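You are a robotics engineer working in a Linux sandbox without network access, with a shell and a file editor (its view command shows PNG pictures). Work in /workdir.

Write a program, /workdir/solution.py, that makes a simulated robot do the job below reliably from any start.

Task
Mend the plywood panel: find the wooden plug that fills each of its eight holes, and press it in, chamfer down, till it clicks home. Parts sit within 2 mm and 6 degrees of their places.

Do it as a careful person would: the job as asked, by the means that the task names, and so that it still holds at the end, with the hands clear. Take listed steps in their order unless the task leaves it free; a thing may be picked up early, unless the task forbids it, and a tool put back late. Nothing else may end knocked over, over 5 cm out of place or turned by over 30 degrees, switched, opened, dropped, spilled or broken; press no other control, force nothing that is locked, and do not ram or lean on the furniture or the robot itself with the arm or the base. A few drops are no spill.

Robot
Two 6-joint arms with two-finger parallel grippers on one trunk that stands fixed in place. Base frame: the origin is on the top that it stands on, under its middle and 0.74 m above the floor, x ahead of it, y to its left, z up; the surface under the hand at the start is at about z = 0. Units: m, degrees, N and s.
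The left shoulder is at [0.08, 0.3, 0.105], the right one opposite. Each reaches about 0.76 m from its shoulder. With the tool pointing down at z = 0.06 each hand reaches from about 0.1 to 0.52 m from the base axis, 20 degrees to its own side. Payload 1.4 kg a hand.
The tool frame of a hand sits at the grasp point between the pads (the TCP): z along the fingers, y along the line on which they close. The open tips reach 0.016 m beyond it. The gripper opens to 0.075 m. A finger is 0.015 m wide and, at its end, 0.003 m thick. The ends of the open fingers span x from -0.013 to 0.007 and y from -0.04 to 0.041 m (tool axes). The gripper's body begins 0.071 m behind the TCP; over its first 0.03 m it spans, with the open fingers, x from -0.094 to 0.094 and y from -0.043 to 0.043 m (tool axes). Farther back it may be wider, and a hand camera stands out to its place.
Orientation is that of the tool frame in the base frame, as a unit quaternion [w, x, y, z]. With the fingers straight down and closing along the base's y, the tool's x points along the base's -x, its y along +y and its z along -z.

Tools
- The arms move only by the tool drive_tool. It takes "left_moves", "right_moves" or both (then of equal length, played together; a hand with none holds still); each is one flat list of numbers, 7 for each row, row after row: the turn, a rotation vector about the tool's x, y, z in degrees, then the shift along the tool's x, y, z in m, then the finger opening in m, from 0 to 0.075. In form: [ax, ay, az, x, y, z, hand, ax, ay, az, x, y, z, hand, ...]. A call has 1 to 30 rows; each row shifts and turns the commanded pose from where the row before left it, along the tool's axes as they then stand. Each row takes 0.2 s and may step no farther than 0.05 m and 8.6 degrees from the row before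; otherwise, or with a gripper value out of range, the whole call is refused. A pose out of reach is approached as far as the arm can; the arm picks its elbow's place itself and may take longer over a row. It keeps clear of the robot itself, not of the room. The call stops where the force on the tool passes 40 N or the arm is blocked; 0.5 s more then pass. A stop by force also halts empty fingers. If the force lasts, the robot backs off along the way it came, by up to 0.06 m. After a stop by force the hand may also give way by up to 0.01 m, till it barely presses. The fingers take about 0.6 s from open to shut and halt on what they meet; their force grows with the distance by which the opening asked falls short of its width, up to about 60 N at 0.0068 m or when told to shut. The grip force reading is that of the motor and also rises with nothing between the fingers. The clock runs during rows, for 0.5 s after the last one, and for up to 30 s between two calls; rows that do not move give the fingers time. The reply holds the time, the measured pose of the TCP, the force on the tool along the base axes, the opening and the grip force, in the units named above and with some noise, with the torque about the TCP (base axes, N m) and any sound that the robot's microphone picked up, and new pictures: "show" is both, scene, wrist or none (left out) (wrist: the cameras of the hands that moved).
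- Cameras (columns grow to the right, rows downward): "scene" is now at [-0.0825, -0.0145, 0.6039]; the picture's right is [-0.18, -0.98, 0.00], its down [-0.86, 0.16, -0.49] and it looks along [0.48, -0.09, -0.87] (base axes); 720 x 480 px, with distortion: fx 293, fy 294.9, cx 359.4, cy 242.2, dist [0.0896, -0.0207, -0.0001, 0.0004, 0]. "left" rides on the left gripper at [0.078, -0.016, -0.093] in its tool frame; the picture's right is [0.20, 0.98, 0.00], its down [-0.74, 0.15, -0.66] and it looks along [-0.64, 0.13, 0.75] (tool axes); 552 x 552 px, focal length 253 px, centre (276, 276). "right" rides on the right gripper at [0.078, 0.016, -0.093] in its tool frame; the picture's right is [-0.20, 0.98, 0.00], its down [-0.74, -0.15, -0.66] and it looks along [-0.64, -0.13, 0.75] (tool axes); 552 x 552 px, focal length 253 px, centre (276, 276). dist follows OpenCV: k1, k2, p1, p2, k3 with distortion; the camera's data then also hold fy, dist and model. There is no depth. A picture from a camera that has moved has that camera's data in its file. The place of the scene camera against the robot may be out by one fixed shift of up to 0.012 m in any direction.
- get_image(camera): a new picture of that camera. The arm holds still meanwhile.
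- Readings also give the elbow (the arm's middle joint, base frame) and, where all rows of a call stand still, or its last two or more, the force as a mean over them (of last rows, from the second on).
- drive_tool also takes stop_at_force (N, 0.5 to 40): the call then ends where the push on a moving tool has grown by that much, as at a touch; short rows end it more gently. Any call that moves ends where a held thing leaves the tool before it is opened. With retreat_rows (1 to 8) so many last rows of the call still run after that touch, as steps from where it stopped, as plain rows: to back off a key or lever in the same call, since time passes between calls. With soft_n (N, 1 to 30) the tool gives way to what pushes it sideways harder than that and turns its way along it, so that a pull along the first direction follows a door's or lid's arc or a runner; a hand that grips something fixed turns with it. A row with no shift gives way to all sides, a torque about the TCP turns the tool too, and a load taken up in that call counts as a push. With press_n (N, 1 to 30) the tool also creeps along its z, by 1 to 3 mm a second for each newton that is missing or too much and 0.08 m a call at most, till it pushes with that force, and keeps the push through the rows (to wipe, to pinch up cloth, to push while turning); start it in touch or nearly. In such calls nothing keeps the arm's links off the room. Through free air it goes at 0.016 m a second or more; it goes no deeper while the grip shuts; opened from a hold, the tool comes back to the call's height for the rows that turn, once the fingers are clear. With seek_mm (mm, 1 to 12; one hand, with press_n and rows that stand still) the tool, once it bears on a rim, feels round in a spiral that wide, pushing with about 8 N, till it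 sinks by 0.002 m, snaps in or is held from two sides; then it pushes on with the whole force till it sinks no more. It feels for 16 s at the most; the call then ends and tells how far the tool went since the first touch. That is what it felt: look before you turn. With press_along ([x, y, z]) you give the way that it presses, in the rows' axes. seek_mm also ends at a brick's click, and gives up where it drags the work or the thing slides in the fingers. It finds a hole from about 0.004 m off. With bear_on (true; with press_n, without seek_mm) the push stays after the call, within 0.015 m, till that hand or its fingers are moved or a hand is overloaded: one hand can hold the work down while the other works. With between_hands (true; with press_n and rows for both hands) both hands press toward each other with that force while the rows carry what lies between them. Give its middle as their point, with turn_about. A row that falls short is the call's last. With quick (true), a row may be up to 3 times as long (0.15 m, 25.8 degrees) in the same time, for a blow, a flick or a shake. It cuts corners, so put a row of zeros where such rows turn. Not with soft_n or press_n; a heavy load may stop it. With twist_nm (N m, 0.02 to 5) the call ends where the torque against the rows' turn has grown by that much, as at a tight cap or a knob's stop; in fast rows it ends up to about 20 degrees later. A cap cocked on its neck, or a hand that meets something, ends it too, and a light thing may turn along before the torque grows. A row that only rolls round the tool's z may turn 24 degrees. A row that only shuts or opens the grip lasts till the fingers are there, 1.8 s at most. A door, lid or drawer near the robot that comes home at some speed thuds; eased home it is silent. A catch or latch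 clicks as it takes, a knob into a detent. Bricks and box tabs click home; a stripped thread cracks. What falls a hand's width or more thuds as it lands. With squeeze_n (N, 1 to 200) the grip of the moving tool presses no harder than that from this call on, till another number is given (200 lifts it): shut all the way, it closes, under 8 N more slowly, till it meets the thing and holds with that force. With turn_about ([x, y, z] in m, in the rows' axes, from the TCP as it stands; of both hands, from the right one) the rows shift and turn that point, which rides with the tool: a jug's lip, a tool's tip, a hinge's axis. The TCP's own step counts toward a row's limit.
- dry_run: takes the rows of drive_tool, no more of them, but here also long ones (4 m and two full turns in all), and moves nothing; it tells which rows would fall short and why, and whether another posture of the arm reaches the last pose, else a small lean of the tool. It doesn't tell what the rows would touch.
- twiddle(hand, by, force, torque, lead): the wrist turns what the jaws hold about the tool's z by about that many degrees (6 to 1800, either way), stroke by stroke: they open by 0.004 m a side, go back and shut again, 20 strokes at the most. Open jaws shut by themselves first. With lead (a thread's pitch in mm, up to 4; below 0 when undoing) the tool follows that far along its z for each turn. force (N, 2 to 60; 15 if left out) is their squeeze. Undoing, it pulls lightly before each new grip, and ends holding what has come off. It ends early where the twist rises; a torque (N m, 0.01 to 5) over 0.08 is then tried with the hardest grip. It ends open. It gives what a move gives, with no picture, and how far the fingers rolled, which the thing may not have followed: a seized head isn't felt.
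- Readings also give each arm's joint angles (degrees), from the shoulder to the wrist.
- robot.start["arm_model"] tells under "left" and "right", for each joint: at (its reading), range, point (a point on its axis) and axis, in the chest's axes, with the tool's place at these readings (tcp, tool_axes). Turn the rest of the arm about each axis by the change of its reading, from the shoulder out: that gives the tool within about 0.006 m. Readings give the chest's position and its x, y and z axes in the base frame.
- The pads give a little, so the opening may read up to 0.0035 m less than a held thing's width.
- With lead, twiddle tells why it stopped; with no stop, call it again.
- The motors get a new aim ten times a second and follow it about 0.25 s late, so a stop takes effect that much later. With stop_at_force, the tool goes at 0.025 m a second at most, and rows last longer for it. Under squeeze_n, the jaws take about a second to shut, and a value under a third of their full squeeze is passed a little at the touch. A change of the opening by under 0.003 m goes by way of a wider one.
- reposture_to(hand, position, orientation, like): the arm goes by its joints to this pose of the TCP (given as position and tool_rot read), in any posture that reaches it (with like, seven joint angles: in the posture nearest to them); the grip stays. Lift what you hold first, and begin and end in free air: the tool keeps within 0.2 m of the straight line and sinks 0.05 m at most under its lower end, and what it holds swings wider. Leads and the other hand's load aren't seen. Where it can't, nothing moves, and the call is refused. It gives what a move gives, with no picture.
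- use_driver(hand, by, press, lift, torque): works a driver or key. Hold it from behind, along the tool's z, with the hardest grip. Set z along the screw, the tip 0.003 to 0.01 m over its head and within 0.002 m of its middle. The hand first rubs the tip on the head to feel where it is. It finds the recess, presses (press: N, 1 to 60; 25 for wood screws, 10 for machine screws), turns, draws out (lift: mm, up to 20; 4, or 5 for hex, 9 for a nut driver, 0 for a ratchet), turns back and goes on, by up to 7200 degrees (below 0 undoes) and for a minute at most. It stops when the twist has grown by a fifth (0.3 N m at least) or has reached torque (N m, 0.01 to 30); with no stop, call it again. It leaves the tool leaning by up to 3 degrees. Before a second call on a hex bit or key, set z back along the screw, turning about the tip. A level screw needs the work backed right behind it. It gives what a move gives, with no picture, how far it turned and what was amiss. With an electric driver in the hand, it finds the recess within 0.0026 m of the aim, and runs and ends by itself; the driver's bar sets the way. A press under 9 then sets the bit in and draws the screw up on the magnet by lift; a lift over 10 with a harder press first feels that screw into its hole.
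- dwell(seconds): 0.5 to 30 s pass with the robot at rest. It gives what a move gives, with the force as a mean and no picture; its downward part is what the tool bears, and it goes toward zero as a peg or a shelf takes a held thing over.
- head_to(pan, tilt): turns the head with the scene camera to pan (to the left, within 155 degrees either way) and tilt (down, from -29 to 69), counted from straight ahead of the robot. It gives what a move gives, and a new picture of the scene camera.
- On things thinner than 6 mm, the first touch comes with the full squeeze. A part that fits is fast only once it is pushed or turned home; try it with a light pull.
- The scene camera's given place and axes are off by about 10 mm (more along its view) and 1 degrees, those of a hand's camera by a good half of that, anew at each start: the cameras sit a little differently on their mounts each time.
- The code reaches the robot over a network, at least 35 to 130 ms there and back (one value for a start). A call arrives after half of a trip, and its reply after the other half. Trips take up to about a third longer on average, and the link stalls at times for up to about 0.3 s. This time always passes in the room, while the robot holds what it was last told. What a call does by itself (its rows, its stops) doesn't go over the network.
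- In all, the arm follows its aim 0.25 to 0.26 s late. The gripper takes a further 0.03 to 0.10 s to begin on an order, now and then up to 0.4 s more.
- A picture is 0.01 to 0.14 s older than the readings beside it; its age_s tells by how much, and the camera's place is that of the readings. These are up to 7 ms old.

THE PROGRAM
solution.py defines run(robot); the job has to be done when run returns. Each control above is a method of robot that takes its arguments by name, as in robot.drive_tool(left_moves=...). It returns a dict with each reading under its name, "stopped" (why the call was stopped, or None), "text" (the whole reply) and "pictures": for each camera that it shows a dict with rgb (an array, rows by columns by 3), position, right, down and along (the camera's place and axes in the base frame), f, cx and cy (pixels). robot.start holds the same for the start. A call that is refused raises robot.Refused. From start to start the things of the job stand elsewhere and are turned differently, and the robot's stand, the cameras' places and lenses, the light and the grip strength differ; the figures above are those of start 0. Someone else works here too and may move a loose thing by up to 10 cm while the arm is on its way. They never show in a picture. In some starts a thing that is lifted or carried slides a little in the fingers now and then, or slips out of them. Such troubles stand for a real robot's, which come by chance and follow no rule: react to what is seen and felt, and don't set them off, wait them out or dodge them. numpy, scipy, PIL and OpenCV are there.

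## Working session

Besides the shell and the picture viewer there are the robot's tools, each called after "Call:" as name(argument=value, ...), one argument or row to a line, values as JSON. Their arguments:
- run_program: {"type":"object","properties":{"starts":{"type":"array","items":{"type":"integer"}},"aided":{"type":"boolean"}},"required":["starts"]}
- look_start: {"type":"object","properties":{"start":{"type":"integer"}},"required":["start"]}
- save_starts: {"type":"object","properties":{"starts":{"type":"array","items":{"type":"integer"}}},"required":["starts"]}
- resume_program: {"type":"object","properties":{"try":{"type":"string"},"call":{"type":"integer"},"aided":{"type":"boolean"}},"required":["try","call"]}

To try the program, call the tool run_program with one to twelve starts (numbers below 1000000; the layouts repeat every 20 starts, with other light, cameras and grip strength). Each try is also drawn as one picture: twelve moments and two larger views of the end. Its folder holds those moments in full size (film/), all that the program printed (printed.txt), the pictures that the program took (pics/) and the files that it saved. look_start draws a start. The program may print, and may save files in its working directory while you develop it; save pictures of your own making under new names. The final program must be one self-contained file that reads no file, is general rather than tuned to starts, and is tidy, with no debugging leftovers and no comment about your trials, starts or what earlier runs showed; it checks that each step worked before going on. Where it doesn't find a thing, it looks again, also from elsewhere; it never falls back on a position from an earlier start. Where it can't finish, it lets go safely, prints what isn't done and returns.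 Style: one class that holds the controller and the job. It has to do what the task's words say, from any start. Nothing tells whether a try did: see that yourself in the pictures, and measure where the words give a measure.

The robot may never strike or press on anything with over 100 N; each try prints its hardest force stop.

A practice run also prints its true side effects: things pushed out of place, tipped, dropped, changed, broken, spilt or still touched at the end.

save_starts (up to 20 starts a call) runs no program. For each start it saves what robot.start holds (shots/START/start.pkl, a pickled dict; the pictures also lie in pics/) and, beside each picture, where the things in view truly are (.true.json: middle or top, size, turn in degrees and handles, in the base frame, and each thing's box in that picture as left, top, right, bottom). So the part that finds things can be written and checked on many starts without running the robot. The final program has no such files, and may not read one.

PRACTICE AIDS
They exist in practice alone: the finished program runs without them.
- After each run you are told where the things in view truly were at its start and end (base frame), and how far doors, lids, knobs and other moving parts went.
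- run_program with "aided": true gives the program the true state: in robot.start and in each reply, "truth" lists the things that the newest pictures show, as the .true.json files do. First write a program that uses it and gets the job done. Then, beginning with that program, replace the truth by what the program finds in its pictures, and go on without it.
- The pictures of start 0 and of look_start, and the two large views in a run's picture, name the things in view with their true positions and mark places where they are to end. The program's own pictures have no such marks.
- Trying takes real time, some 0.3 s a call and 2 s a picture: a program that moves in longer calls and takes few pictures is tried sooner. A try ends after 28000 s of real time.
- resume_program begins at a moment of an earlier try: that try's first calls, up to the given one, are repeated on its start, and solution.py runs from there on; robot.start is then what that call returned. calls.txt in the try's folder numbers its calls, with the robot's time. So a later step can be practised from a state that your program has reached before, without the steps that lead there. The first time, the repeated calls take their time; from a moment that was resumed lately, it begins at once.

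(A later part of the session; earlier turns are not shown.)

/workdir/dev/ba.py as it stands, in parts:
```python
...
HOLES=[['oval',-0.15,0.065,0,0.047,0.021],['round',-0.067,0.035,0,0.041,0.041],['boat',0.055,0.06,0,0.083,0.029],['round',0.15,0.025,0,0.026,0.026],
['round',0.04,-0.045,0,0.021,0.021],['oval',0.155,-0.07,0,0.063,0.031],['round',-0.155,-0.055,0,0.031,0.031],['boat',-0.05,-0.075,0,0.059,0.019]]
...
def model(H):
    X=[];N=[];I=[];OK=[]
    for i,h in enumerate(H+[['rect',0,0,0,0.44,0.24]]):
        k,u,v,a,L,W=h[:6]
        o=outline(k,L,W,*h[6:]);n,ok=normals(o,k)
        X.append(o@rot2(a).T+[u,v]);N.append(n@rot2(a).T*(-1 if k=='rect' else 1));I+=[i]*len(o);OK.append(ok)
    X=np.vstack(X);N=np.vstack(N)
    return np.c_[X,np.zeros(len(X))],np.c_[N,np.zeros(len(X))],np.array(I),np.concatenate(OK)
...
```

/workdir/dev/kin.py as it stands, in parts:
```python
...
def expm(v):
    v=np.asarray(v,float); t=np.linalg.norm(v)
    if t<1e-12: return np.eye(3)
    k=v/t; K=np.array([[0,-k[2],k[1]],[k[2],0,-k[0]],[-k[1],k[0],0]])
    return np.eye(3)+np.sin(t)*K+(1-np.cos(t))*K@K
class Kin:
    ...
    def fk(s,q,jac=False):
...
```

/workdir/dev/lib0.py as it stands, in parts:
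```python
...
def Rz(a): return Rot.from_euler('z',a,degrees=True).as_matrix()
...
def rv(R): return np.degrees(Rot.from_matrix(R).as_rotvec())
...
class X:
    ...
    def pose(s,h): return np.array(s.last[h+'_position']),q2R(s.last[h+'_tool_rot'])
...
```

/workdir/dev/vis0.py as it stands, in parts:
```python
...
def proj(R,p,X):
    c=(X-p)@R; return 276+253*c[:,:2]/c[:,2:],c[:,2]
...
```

```bash
cd /workdir; cat > dev/cal.py <<'EOF'
from ba import *
V=pickle.load(open('dev/views.pkl','rb'))
CAMP=np.array([0.0777,0.0161,-0.0937]);CAMR=Rot.from_matrix(np.c_[[-0.2030,0.9792,0.0005],np.cross([-0.6426,-0.1336,0.7545],[-0.2030,0.9792,0.0005]),[-0.6426,-0.1336,0.7545]]).as_matrix()
for s in (3,13,16):
    L=pickle.load(open(f'runs/003_start{s}/log.pkl','rb'));K=Kin(L[0][1],'right')
    W=[v for v in V if v['s']==s]
    A=Rz(W[0]['t']['yaw']);c=np.array(W[0]['t']['centre'])+[0,0,0.012]
    def cam(v,dq,x):
        q=np.array(v['q'])[K.idx]
        p,R=K.fk(q+dq)
        return R@expm(x[6:9]*.01)@CAMR,p+R@(CAMP+x[9:12]*.001)
    def res(x,v,dq):
        R,p=cam(v,dq,x)
        B=A@Rz(x[12]);Rt=B@v['R'];pt=B@v['p']+c+np.r_[x[13:15]*.001,0]
        return np.r_[rv(Rt@R.T)*3,(pt-p)*1000]
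    f=lambda x:np.r_[np.concatenate([res(x,v,x[:6]) for v in W]),x[:6]/3,x[6:9]/1,x[9:12]/5,x[12]/.3,x[13:15]/.3]
    r=least_squares(f,np.zeros(15));x=r.x
    E=r.fun[:6*len(W)].reshape(-1,6);print(s,np.round(x,1),'rms',E.std(0)/[3,3,3,1,1,1])
    if s!=13:
      for v in W:
        rr=least_squares(lambda d:res(x,v,d),x[:6]);print('   ',np.round(np.array(v['q'])[K.idx]),np.round(rr.x,2))
EOF
python3 dev/cal.py
```

```text
3 [-0.7  3.6 -2.6  3.7 -0.1 -2.4 -0.8  0.5 -0.   5.2 -2.3  0.4 -0.2 -3.7 -0.5] rms [0.2193 0.2508 0.1749 2.0687 3.5269 3.1058]
    [ 6. 13. 87. 80. 90. -0.] [-0.78  4.15 -4.06  4.33 -0.25 -2.3 ]
    [25. 14. 87. 74. 90.  0.] [-1.27  4.09 -4.08  4.66  0.16 -3.06]
    [-13.   9.  92.  73.  90.  -1.] [ 0.23  4.18 -3.81  4.27 -0.36 -1.5 ]
    [-22.   2. 109.  70.  90.  38.] [ 0.48  3.62 -2.46  3.36 -0.49 -1.5 ]
    [-26.  -5. 115.  70.  90.  79.] [ 0.37  3.11 -1.55  3.15 -0.45 -1.53]
    [-30.  -2. 121.  61.  90.  80.] [ 0.64  3.15 -1.71  3.5  -0.57 -1.26]
    [ -2.  -5. 125.  61.  90.  80.] [-1.03  3.63 -2.19  3.06  0.03 -2.76]
    [ -2. -17. 120.  77.  90.  78.] [-1.28  3.52 -1.28  2.27 -0.01 -2.85]
    [-12.   3. 102.  74.  90.  81.] [-0.29  3.24 -2.33  3.71 -0.2  -2.34]
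    [-15. -16. 104.  73.  86.  79.] [-0.45  2.74 -0.64  2.82 -0.19 -2.19]
    [ 1. 10. 95. 75. 90. 39.] [-0.96  3.95 -3.58  4.1  -0.11 -2.55]
    [16. 18. 96. 66. 90.  0.] [-0.94  4.17 -4.57  4.78  0.29 -2.45]
    [ 22.  13.  92.  76.  90. -39.] [-0.93  3.88 -3.54  4.   -0.05 -2.48]
    [ 42.   5. 101.  75.  90. -71.] [-1.56  2.99 -1.93  3.62  0.11 -3.27]
    [ 46.  10. 108.  61.  90. -68.] [-1.91  3.2  -2.46  3.99  0.24 -3.5 ]
    [ 24.  -4. 123.  61.  90. -79.] [-0.57  3.51 -2.15  3.08 -0.24 -2.56]
    [ 38. -15. 128.  67.  90. -77.] [-1.86  3.28 -1.04  2.32 -0.05 -3.55]
    [ 24.   8. 106.  66.  90. -82.] [-0.4   3.28 -2.76  3.84 -0.15 -2.48]
    [ 33. -10.  99.  72.  93. -71.] [-1.06  2.79 -0.86  2.93 -0.29 -2.99]
    [ 6.  7. 80. 73. 90. -0.] [-0.5   4.62 -4.56  4.96 -0.26 -2.45]
    [22. 11. 98. 51. 90.  0.] [-1.34  4.45 -4.52  5.14 -0.13 -3.06]
    [-11.   6. 103.  50.  90.  -1.] [ 0.11  4.28 -4.08  4.81 -0.38 -1.6 ]
    [  8.  17. 100.  78.  90.  -0.] [-0.81  4.08 -4.14  3.95  0.03 -2.28]
    [ 7. 13. 87. 80. 90.  0.] [-0.46  4.17 -4.04  4.18 -0.07 -2.43]
13 [ 0.6  1.4 -0.8  1.   1.8  1.3 -0.5 -0.1  0.1 -0.7 -0.9  5.   0.1 -1.7 -0.2] rms [0.1936 0.169  0.1156 0.9908 1.6346 1.3806]
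16 [  1.    0.5  -0.5   0.8   2.6   1.6   0.2   0.3   0.1   7.7   0.6 -11.7  -0.   -0.9  -0.1] rms [0.13   0.203  0.1314 0.732  1.1084 0.8171]
    [ 3. 15. 84. 81. 90.  0.] [ 0.8   0.66 -0.91  0.82  2.49  1.64]
    [22. 15. 85. 75. 90.  0.] [ 0.86  0.52 -0.75  1.01  2.67  1.54]
    [-15.  12.  89.  74.  90.   0.] [ 1.28  0.88 -1.01  1.08  2.38  1.82]
    [-24.   5. 105.  70.  90.  39.] [ 1.37  0.49 -0.46  0.69  2.45  1.78]
    [-28.  -1. 112.  70.  90.  80.] [ 1.25  0.4  -0.23  0.71  2.52  1.74]
    [-32.   1. 118.  61.  90.  80.] [ 1.28  0.38 -0.36  0.78  2.36  1.87]
    [ -6.  -3. 122.  61.  90.  80.] [ 0.89  0.6  -0.59  0.68  2.63  1.53]
    [ -7. -16. 119.  76.  90.  78.] [ 1.17  0.49 -0.21  0.44  2.6   1.72]
    [-15.   6. 100.  74.  90.  81.] [ 1.13  0.49 -0.56  0.88  2.62  1.59]
    [-18. -14. 103.  72.  86.  80.] [0.97 0.07 0.04 0.64 2.56 1.65]
    [-2. 12. 93. 75. 90. 40.] [ 0.75  0.62 -0.74  0.77  2.52  1.53]
    [12. 19. 94. 67. 90.  1.] [ 0.98  0.53 -0.95  1.09  2.69  1.69]
    [ 18.  14.  90.  76.  90. -39.] [ 0.78  0.55 -0.77  0.74  2.57  1.64]
    [ 38.   5. 101.  74.  90. -71.] [ 0.69  0.29 -0.23  0.77  2.59  1.43]
    [ 42.  10. 108.  62.  90. -67.] [ 0.68  0.51 -0.57  0.95  2.78  1.43]
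    [ 19.  -2. 122.  61.  90. -80.] [ 1.09  0.35 -0.33  0.62  2.46  1.55]
    [ 32. -15. 128.  67.  90. -78.] [ 0.66  0.35 -0.21  0.47  2.68  1.33]
    [ 21.  10. 104.  66.  90. -82.] [ 1.13  0.46 -0.59  0.85  2.48  1.6 ]
    [ 30. -10.  99.  70.  93. -70.] [0.66 0.23 0.01 0.63 2.37 1.34]
    [ 3.  9. 77. 73. 90. -0.] [ 1.09  1.05 -1.4   1.48  2.53  1.59]
    [19. 11. 98. 51. 90.  0.] [ 0.75  0.63 -0.84  1.19  2.71  1.48]
    [-13.   9. 100.  50.  90.   0.] [ 1.05  0.8  -1.06  1.52  2.39  1.82]
    [ 4. 18. 98. 78. 90.  0.] [ 1.03  0.68 -0.98  0.52  2.62  1.66]
    [ 4. 15. 85. 80. 90.  0.] [ 1.21  0.58 -0.86  0.69  2.57  1.64]
```

```bash
cd /workdir; cat > dev/cal2.py <<'EOF'
from ba import *
V=pickle.load(open('dev/views.pkl','rb'))
CAMP=np.array([0.0777,0.0161,-0.0937]);CAMR=Rot.from_matrix(np.c_[[-0.2030,0.9792,0.0005],np.cross([-0.6426,-0.1336,0.7545],[-0.2030,0.9792,0.0005]),[-0.6426,-0.1336,0.7545]]).as_matrix()
def chain(K,q):
    R=np.eye(3);t=np.zeros(3);P=[];A=[];Rs=[]
    for i in range(6):
        P.append(R@K.pt[i]+t);A.append(R@K.ax[i])
        Ri=expm(K.ax[i]*np.radians(q[i]-K.at[i]))
        t=R@(K.pt[i]-Ri@K.pt[i])+t; R=R@Ri;Rs.append(R)
    return np.array(P),np.array(A),Rs,R@K.tcp+t,R@K.R0
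def grav(P,A,p):
    pts=[(P[1]+P[2])/2,(P[2]+P[3])/2,(P[3]+P[5])/2,(P[5]*2+p)/3];m=[1.3,0.9,0.8,0.7];first=[1,2,3,5]
    return np.array([sum(mm*np.cross(c-P[i],[0,0,-9.8])@A[i] for c,mm,fi in zip(pts,m,first) if fi>=i) for i in range(6)])
groups={'off':(6,3.),'mr':(3,.6),'mp':(3,6.),'pan':(3,.3),'base':(3,10.),'baser':(2,2.),'comp':(4,.5),'len':(3,5.),'gain':(6,.02),'f':(1,1.)}
for use in (['off','mr','mp','pan'],['off','mr','mp','pan','base'],['off','mr','mp','pan','comp'],['off','mr','mp','pan','base','comp'],['off','mr','mp','pan','base','comp','len'],['off','mr','mp','pan','base','comp','baser'],['off','mr','mp','pan','base','comp','gain']):
  print(use)
  for s in (3,13,16):
    L=pickle.load(open(f'runs/003_start{s}/log.pkl','rb'));K=Kin(L[0][1],'right')
    W=[v for v in V if v['s']==s]
    A0=Rz(W[0]['t']['yaw']);c=np.array(W[0]['t']['centre'])+[0,0,0.012]
    for v in W:
        v['qq']=np.array(v['q'])[K.idx];P,A,Rs,p,R=chain(K,v['qq']);v['g']=grav(P,A,p)
    def un(x):
        d={k:np.zeros(n) for k,(n,_) in groups.items()};o=0
        for k in use: n,sg=groups[k];d[k]=x[o:o+n]*sg;o+=n
        return d
    def res(d,v):
        P,A,Rs,p,R=chain(K,v['qq']+d['off']+np.r_[0,d['comp'],0]*v['g']+d['gain']*(v['qq']-K.at))
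        for i in range(3): u=P[i+2]-P[i+1];p=p+u/np.linalg.norm(u)*d['len'][i]*1e-3
        Rb=expm(np.radians(np.r_[d['baser'],0]));p=P[0]+Rb@(p-P[0])+d['base']*1e-3;R=Rb@R
        R,p=R@expm(np.radians(d['mr']))@CAMR,p+R@(CAMP+d['mp']*.001)
        B=A0@Rz(d['pan'][0]);Rt=B@v['R'];pt=B@v['p']+c+np.r_[d['pan'][1:]*.001,0]
        return np.r_[rv(Rt@R.T)*3,(pt-p)*1000]*2
    f=lambda x:np.r_[np.concatenate([res(un(x),v) for v in W]),x]
    r=least_squares(f,np.zeros(sum(groups[k][0] for k in use)),max_nfev=8);d=un(r.x)
    E=r.fun[:6*len(W)].reshape(-1,6)/2;print(' ',s,'rms',np.round(E.std(0)/[3,3,3,1,1,1],2),' '.join(k+str(np.round(d[k],2)) for k in use if k not in('pan','mr')))
EOF
python3 dev/cal2.py
```

```text
['off', 'mr', 'mp', 'pan']
  3 rms [0.22 0.25 0.17 1.45 2.35 2.04] off[-0.69  2.17 -1.35  3.8  -0.12 -2.31] mp[ 3.68 -2.64  1.48]
  13 rms [0.19 0.17 0.12 0.69 1.14 0.89] off[ 0.58  0.76 -0.2   1.07  1.79  1.33] mp[-1.41 -0.89  5.62]
  16 rms [0.13 0.2  0.13 0.62 0.85 0.62] off[ 1.    0.15 -0.03  0.62  2.56  1.64] mp[  7.36   0.55 -12.33]
['off', 'mr', 'mp', 'pan', 'base']
  3 rms [0.22 0.25 0.17 0.48 0.56 0.51] off[-0.24 -0.43  0.55  4.43 -0.2  -2.18] mp[ 0.63 -3.05 -0.4 ] base[20.36  0.9  -5.79]
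  13 rms [0.2  0.17 0.12 0.29 0.46 0.31] off[ 0.48 -0.38  0.88  1.12  1.78  1.39] mp[-2.72 -0.96  5.53] base[ 9.02  1.64 -0.88]
  16 rms [0.13 0.2  0.13 0.4  0.5  0.49] off[ 1.06 -0.53  0.39  0.87  2.56  1.68] mp[  6.55   0.51 -13.49] base[ 5.32  0.14 -2.62]
['off', 'mr', 'mp', 'pan', 'comp']
  3 rms [0.24 0.15 0.17 1.68 2.51 1.41] off[-0.68  3.06 -1.91  3.86 -0.13 -2.29] mp[ 3.79 -2.75  2.13] comp[-0.16  0.07  0.85  0.5 ]
  13 rms [0.2  0.14 0.12 0.83 1.2  0.62] off[ 0.58  1.21 -0.05  1.05  1.79  1.34] mp[-1.38 -0.93  5.69] comp[-0.07 -0.04  0.36 -0.19]
  16 rms [0.13 0.12 0.13 0.57 0.84 0.5 ] off[ 1.    0.16 -0.68  0.86  2.56  1.65] mp[  7.34   0.57 -11.14] comp[-0.01  0.09  0.63  0.02]
['off', 'mr', 'mp', 'pan', 'base', 'comp']
  3 rms [0.21 0.09 0.17 0.51 0.59 0.31] off[-0.24 -0.41  0.11  4.47 -0.21 -2.18] mp[ 0.63 -3.04  3.32] base[20.39  0.9  -2.29] comp[ 0.    0.08  0.91 -0.2 ]
  13 rms [0.19 0.11 0.12 0.28 0.46 0.22] off[ 0.49 -0.48  0.7   1.18  1.77  1.4 ] mp[-2.76 -0.94  7.8 ] base[9.07 1.67 1.12] comp[ 0.01  0.03  0.5  -0.37]
  16 rms [0.13 0.12 0.13 0.41 0.49 0.35] off[ 1.07 -0.79 -0.14  0.96  2.56  1.7 ] mp[  6.53   0.55 -10.3 ] base[5.46 0.2  0.13] comp[ 0.04  0.11  0.69 -0.22]
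['off', 'mr', 'mp', 'pan', 'base', 'comp', 'len']
  3 rms [0.21 0.1  0.17 0.49 0.56 0.28] off[-0.24 -0.48 -0.05  4.52 -0.21 -2.18] mp[ 0.52 -3.06  0.8 ] base[20.61  0.96 -1.91] comp[ 0.01  0.11  0.86 -0.28] len[-0.66 -1.45  2.83]
  13 rms [0.19 0.11 0.12 0.28 0.46 0.23] off[ 0.48 -0.45  0.57  1.18  1.77  1.39] mp[-2.71 -0.93  6.58] base[9.   1.65 0.84] comp[ 0.01  0.06  0.46 -0.34] len[ 0.31 -0.69  1.48]
  16 rms [0.13 0.12 0.13 0.4  0.48 0.32] off[ 1.06 -0.78 -0.24  0.99  2.56  1.69] mp[  6.48   0.55 -11.75] base[5.59 0.21 0.17] comp[ 0.04  0.12  0.65 -0.21] len[-0.19 -0.97  1.65]
['off', 'mr', 'mp', 'pan', 'base', 'comp', 'baser']
  3 rms [0.09 0.1  0.17 0.48 0.54 0.32] off[-0.27 -0.02  0.39  4.65 -0.27 -2.21] mp[ 0.71 -3.    4.17] base[22.32  1.05 -2.46] comp[0.04 0.05 1.01 0.52] baser[ 0.05 -0.85]
  13 rms [0.08 0.09 0.11 0.28 0.43 0.25] off[ 0.47 -0.12  0.94  1.37  1.77  1.39] mp[-2.68 -0.88  8.64] base[10.8   2.03  0.97] comp[0.05 0.   0.59 0.3 ] baser[ 0.13 -0.8 ]
  16 rms [0.07 0.11 0.13 0.41 0.5  0.36] off[ 1.07 -0.64  0.01  1.06  2.59  1.7 ] mp[ 6.59  0.59 -9.83] base[6.46 0.48 0.07] comp[0.06 0.09 0.74 0.13] baser[ 0.09 -0.42]
['off', 'mr', 'mp', 'pan', 'base', 'comp', 'gain']
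  3 rms [0.21 0.1  0.16 0.47 0.54 0.28] off[-0.15 -0.58 -0.33  4.63 -0.2  -2.16] mp[ 0.26 -3.11  3.44] base[19.06  0.67 -3.27] comp[ 0.04  0.08  0.69 -0.08] gain[-0.01 -0.01 -0.   -0.01 -0.02  0.  ]
  13 rms [0.18 0.11 0.1  0.27 0.46 0.2 ] off[ 0.53 -0.17 -0.19  1.38  1.78  1.41] mp[-2.82 -0.95  8.52] base[8.14 1.52 0.64] comp[-0.01  0.11  0.33 -0.2 ] gain[-0.    0.    0.   -0.01 -0.02  0.  ]
  16 rms [0.12 0.12 0.11 0.39 0.49 0.32] off[ 1.11  0.01 -1.07  1.13  2.56  1.71] mp[ 6.35  0.54 -9.34] base[ 4.67  0.11 -0.09] comp[-0.05  0.22  0.46 -0.08] gain[-0.    0.01 -0.   -0.01 -0.01  0.  ]
```

```bash
cd /workdir
cat > dev/t3.py <<'EOF'
from ba import *
V=pickle.load(open('dev/views.pkl','rb'))
ims=[]
for s in (3,13,16):
    L=pickle.load(open(f'runs/003_start{s}/log.pkl','rb'))
    A=np.array([r['pictures']['right']['rgb'] for t,r in L if t=='panel'])
    m=np.percentile(A,80,axis=0).astype('u1')
    ims.append(np.hstack([cv2.resize(m[240:300,175:235],None,fx=5,fy=5,interpolation=cv2.INTER_CUBIC),cv2.resize(m[215:275,335:395],None,fx=5,fy=5,interpolation=cv2.INTER_CUBIC)]))
    v=[v for v in V if v['s']==s and v['i']==7][0]; rgb=L[7][1]['pictures']['right']['rgb']
    X,N,I,OK=model(HOLES); c=proj(v['R'],v['p'],X[I==2])[0]; u0,v0=np.maximum((c.mean(0)-[60,30]).astype(int),0)
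    v0=int(c[:,1].max())-45
    z=cv2.resize(rgb[v0:v0+60,u0:u0+120],None,fx=5,fy=5,interpolation=cv2.INTER_CUBIC)
    Xd=model([[h[0],h[1],h[2],h[3],h[4],h[5]]+list(h[6:]) for h in HOLES])[0]
    for d,col in ((0,(0,255,0)),(0.004,(255,0,255)),(0.008,(0,255,255))):
        for u in proj(v['R'],v['p'],Xd[I==2]-[0,0,d])[0]: cv2.circle(z,tuple(((u-[u0,v0]+.5)*5).astype(int)),1,col,-1)
    ims[-1]=np.hstack([ims[-1],z])
cv2.imwrite('z.png',np.vstack(ims)[:,:,::-1])
EOF
python3 dev/t3.py
```

```text
(no output)
```

View /workdir/z.png

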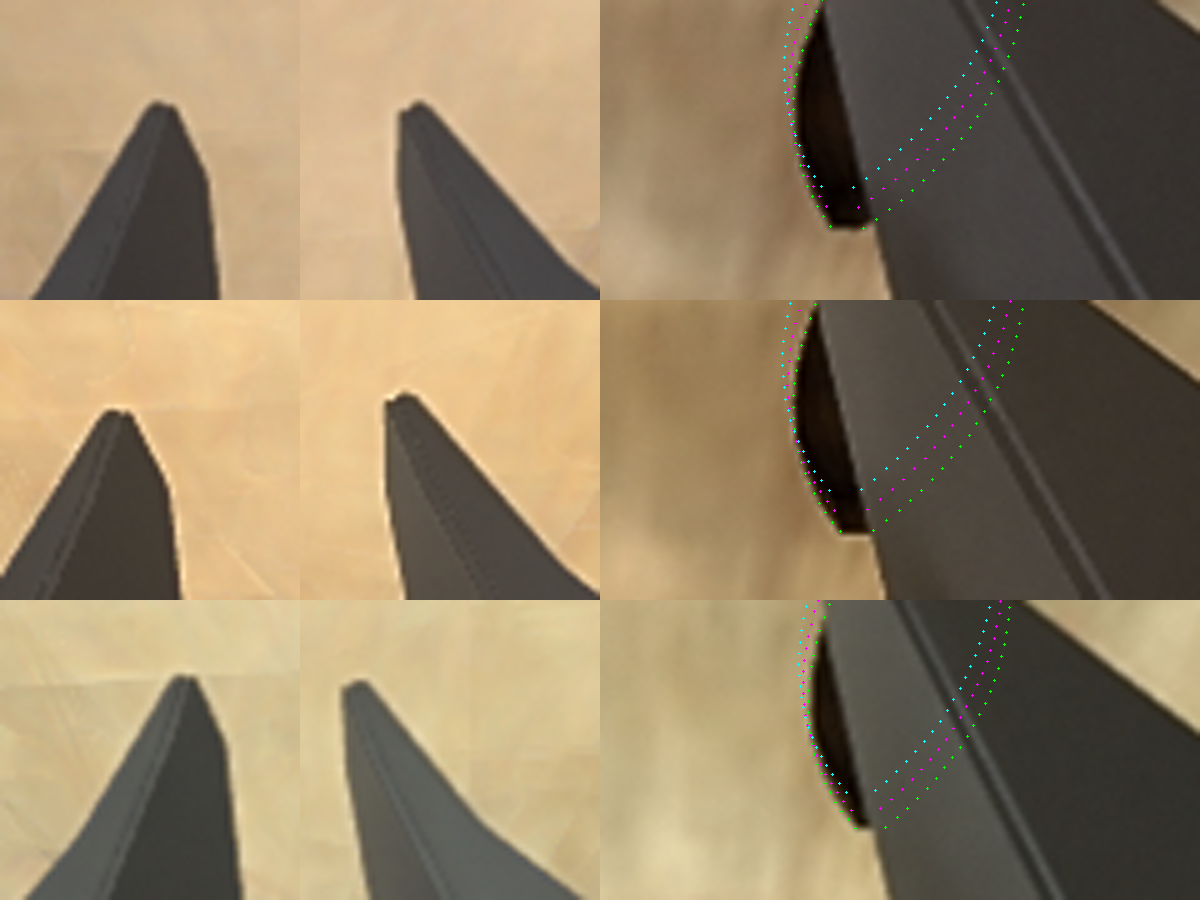

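```bash
cd /workdir; cat > dev/t3.py <<'EOF'
from ba import *
V=pickle.load(open('dev/views.pkl','rb'))
CAMP=np.array([0.0777,0.0161,-0.0937]);CAMR=Rot.from_matrix(np.c_[[-0.2030,0.9792,0.0005],np.cross([-0.6426,-0.1336,0.7545],[-0.2030,0.9792,0.0005]),[-0.6426,-0.1336,0.7545]]).as_matrix()
for uv,mp,mr in (([[207,260],[358,235]],[0.63,-3.04,3.3],[-0.8,0.5,0]),([[198.5,262],[355,233.5]],[-2.76,-0.94,7.8],[-0.5,-0.1,0.1]),([[211,255],[346.5,231]],[6.5,0.55,-10.3],[0.2,0.3,0.1])):
    d=np.c_[(np.array(uv)-276)/253,[1,1]]@(expm(np.array(mr)*.01)@CAMR).T
    t=np.linalg.lstsq(np.c_[-d[0],d[1]],[0,0.078,0],rcond=None)[0]
    print(CAMP+np.array(mp)*1e-3+t[:,None]*d)
ims=[]
for s in (3,13,16):
    L=pickle.load(open(f'runs/003_start{s}/log.pkl','rb'))
    v=[v for v in V if v['s']==s and v['i']==12][0]; rgb=L[12][1]['pictures']['right']['rgb']
    X,N,I,OK=model(HOLES); c=proj(v['R'],v['p'],X[I==1])[0]; u0,v0=np.maximum((c.mean(0)-[50,50]).astype(int),0)
    z=cv2.resize(rgb[v0:v0+100,u0:u0+100],None,fx=5,fy=5,interpolation=cv2.INTER_CUBIC)
    for d,col in ((0,(0,255,0)),(0.004,(255,0,255)),(0.008,(0,255,255))):
        for u in proj(v['R'],v['p'],X[I==1]-[0,0,d])[0]: cv2.circle(z,tuple(((u-[u0,v0]+.5)*5).astype(int)),1,col,-1)
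    ims.append(z)
cv2.imwrite('z.png',np.hstack(ims)[:,:,::-1])
EOF
python3 dev/t3.py
```

```text
[[ 0.0067 -0.0383  0.0166]
 [ 0.0061  0.0397  0.0162]]
[[ 0.0056 -0.039   0.0159]
 [ 0.006   0.039   0.0162]]
[[ 0.0063 -0.0388  0.0158]
 [ 0.0065  0.0392  0.016 ]]
```

View /workdir/z.png

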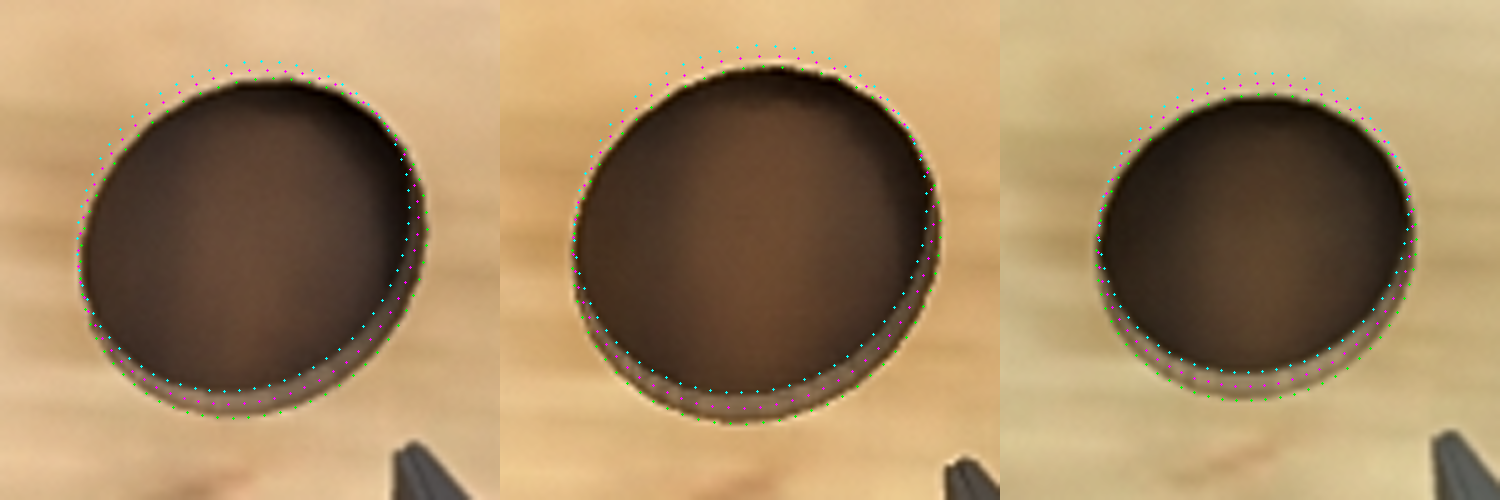

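```bash
cd /workdir
cat > dev/t3.py <<'EOF'
from ba import *
CAMP=np.array([0.0777,0.0161,-0.0937]);CAMR=Rot.from_matrix(np.c_[[-0.2030,0.9792,0.0005],np.cross([-0.6426,-0.1336,0.7545],[-0.2030,0.9792,0.0005]),[-0.6426,-0.1336,0.7545]]).as_matrix()
R=expm(np.array([-0.5,-0.1,0.1])*.01)@CAMR;p=CAMP+np.array([-2.4,-0.94,7.8])*1e-3
def on(uv,ax,val):
    d=R@np.r_[(np.array(uv)-276)/253,1]; return np.round((p+d*(val-p[ax])/d[ax])*1000,1)
print('inner near',[on(u,1,-0.0375) for u in [(199.5,263),(183.5,299.5),(120,440)]])
print('inner far',[on(u,1,-0.0375) for u in [(201,262.3),(208.2,276.6),(210.5,299.5),(219,430)]])
L=pickle.load(open(f'runs/003_start13/log.pkl','rb'))
A=np.array([r['pictures']['right']['rgb'] for t,r in L if t=='panel'])
m=cv2.resize(np.percentile(A,80,axis=0).astype('u1')[200:500],None,fx=2,fy=2,interpolation=cv2.INTER_CUBIC)
F=np.array([[7,0,16],[7,3,16],[3,0,16],[3,3,16],[-7,0,12],[-7,3,12],[-14,0,0],[-45,0,-65],[16,0,-60],[16,27,-55],[-30,27,-55]])*1e-3
for s in (-1,1):
    uv=proj(R,p,(F+[0,0.0375,0])*[1,s,1])[0]
    cv2.polylines(m,[cv2.convexHull(((uv-[0,200]+.5)*2).astype('i4'))],True,(0,255,0),1)
cv2.imwrite('z.png',m[:,:,::-1])
EOF
python3 dev/t3.py
```

```text
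inner near [array([  6.9, -37.5,  13.5]), array([  8.6, -37.5, -13.1]), array([ 12.6, -37.5, -65. ])]
inner far [array([  6. , -37.5,  15.2]), array([ -3.8, -37.5,  15.1]), array([-11.8, -37.5,   5.9]), array([-48.1, -37.5, -43.9])]
```

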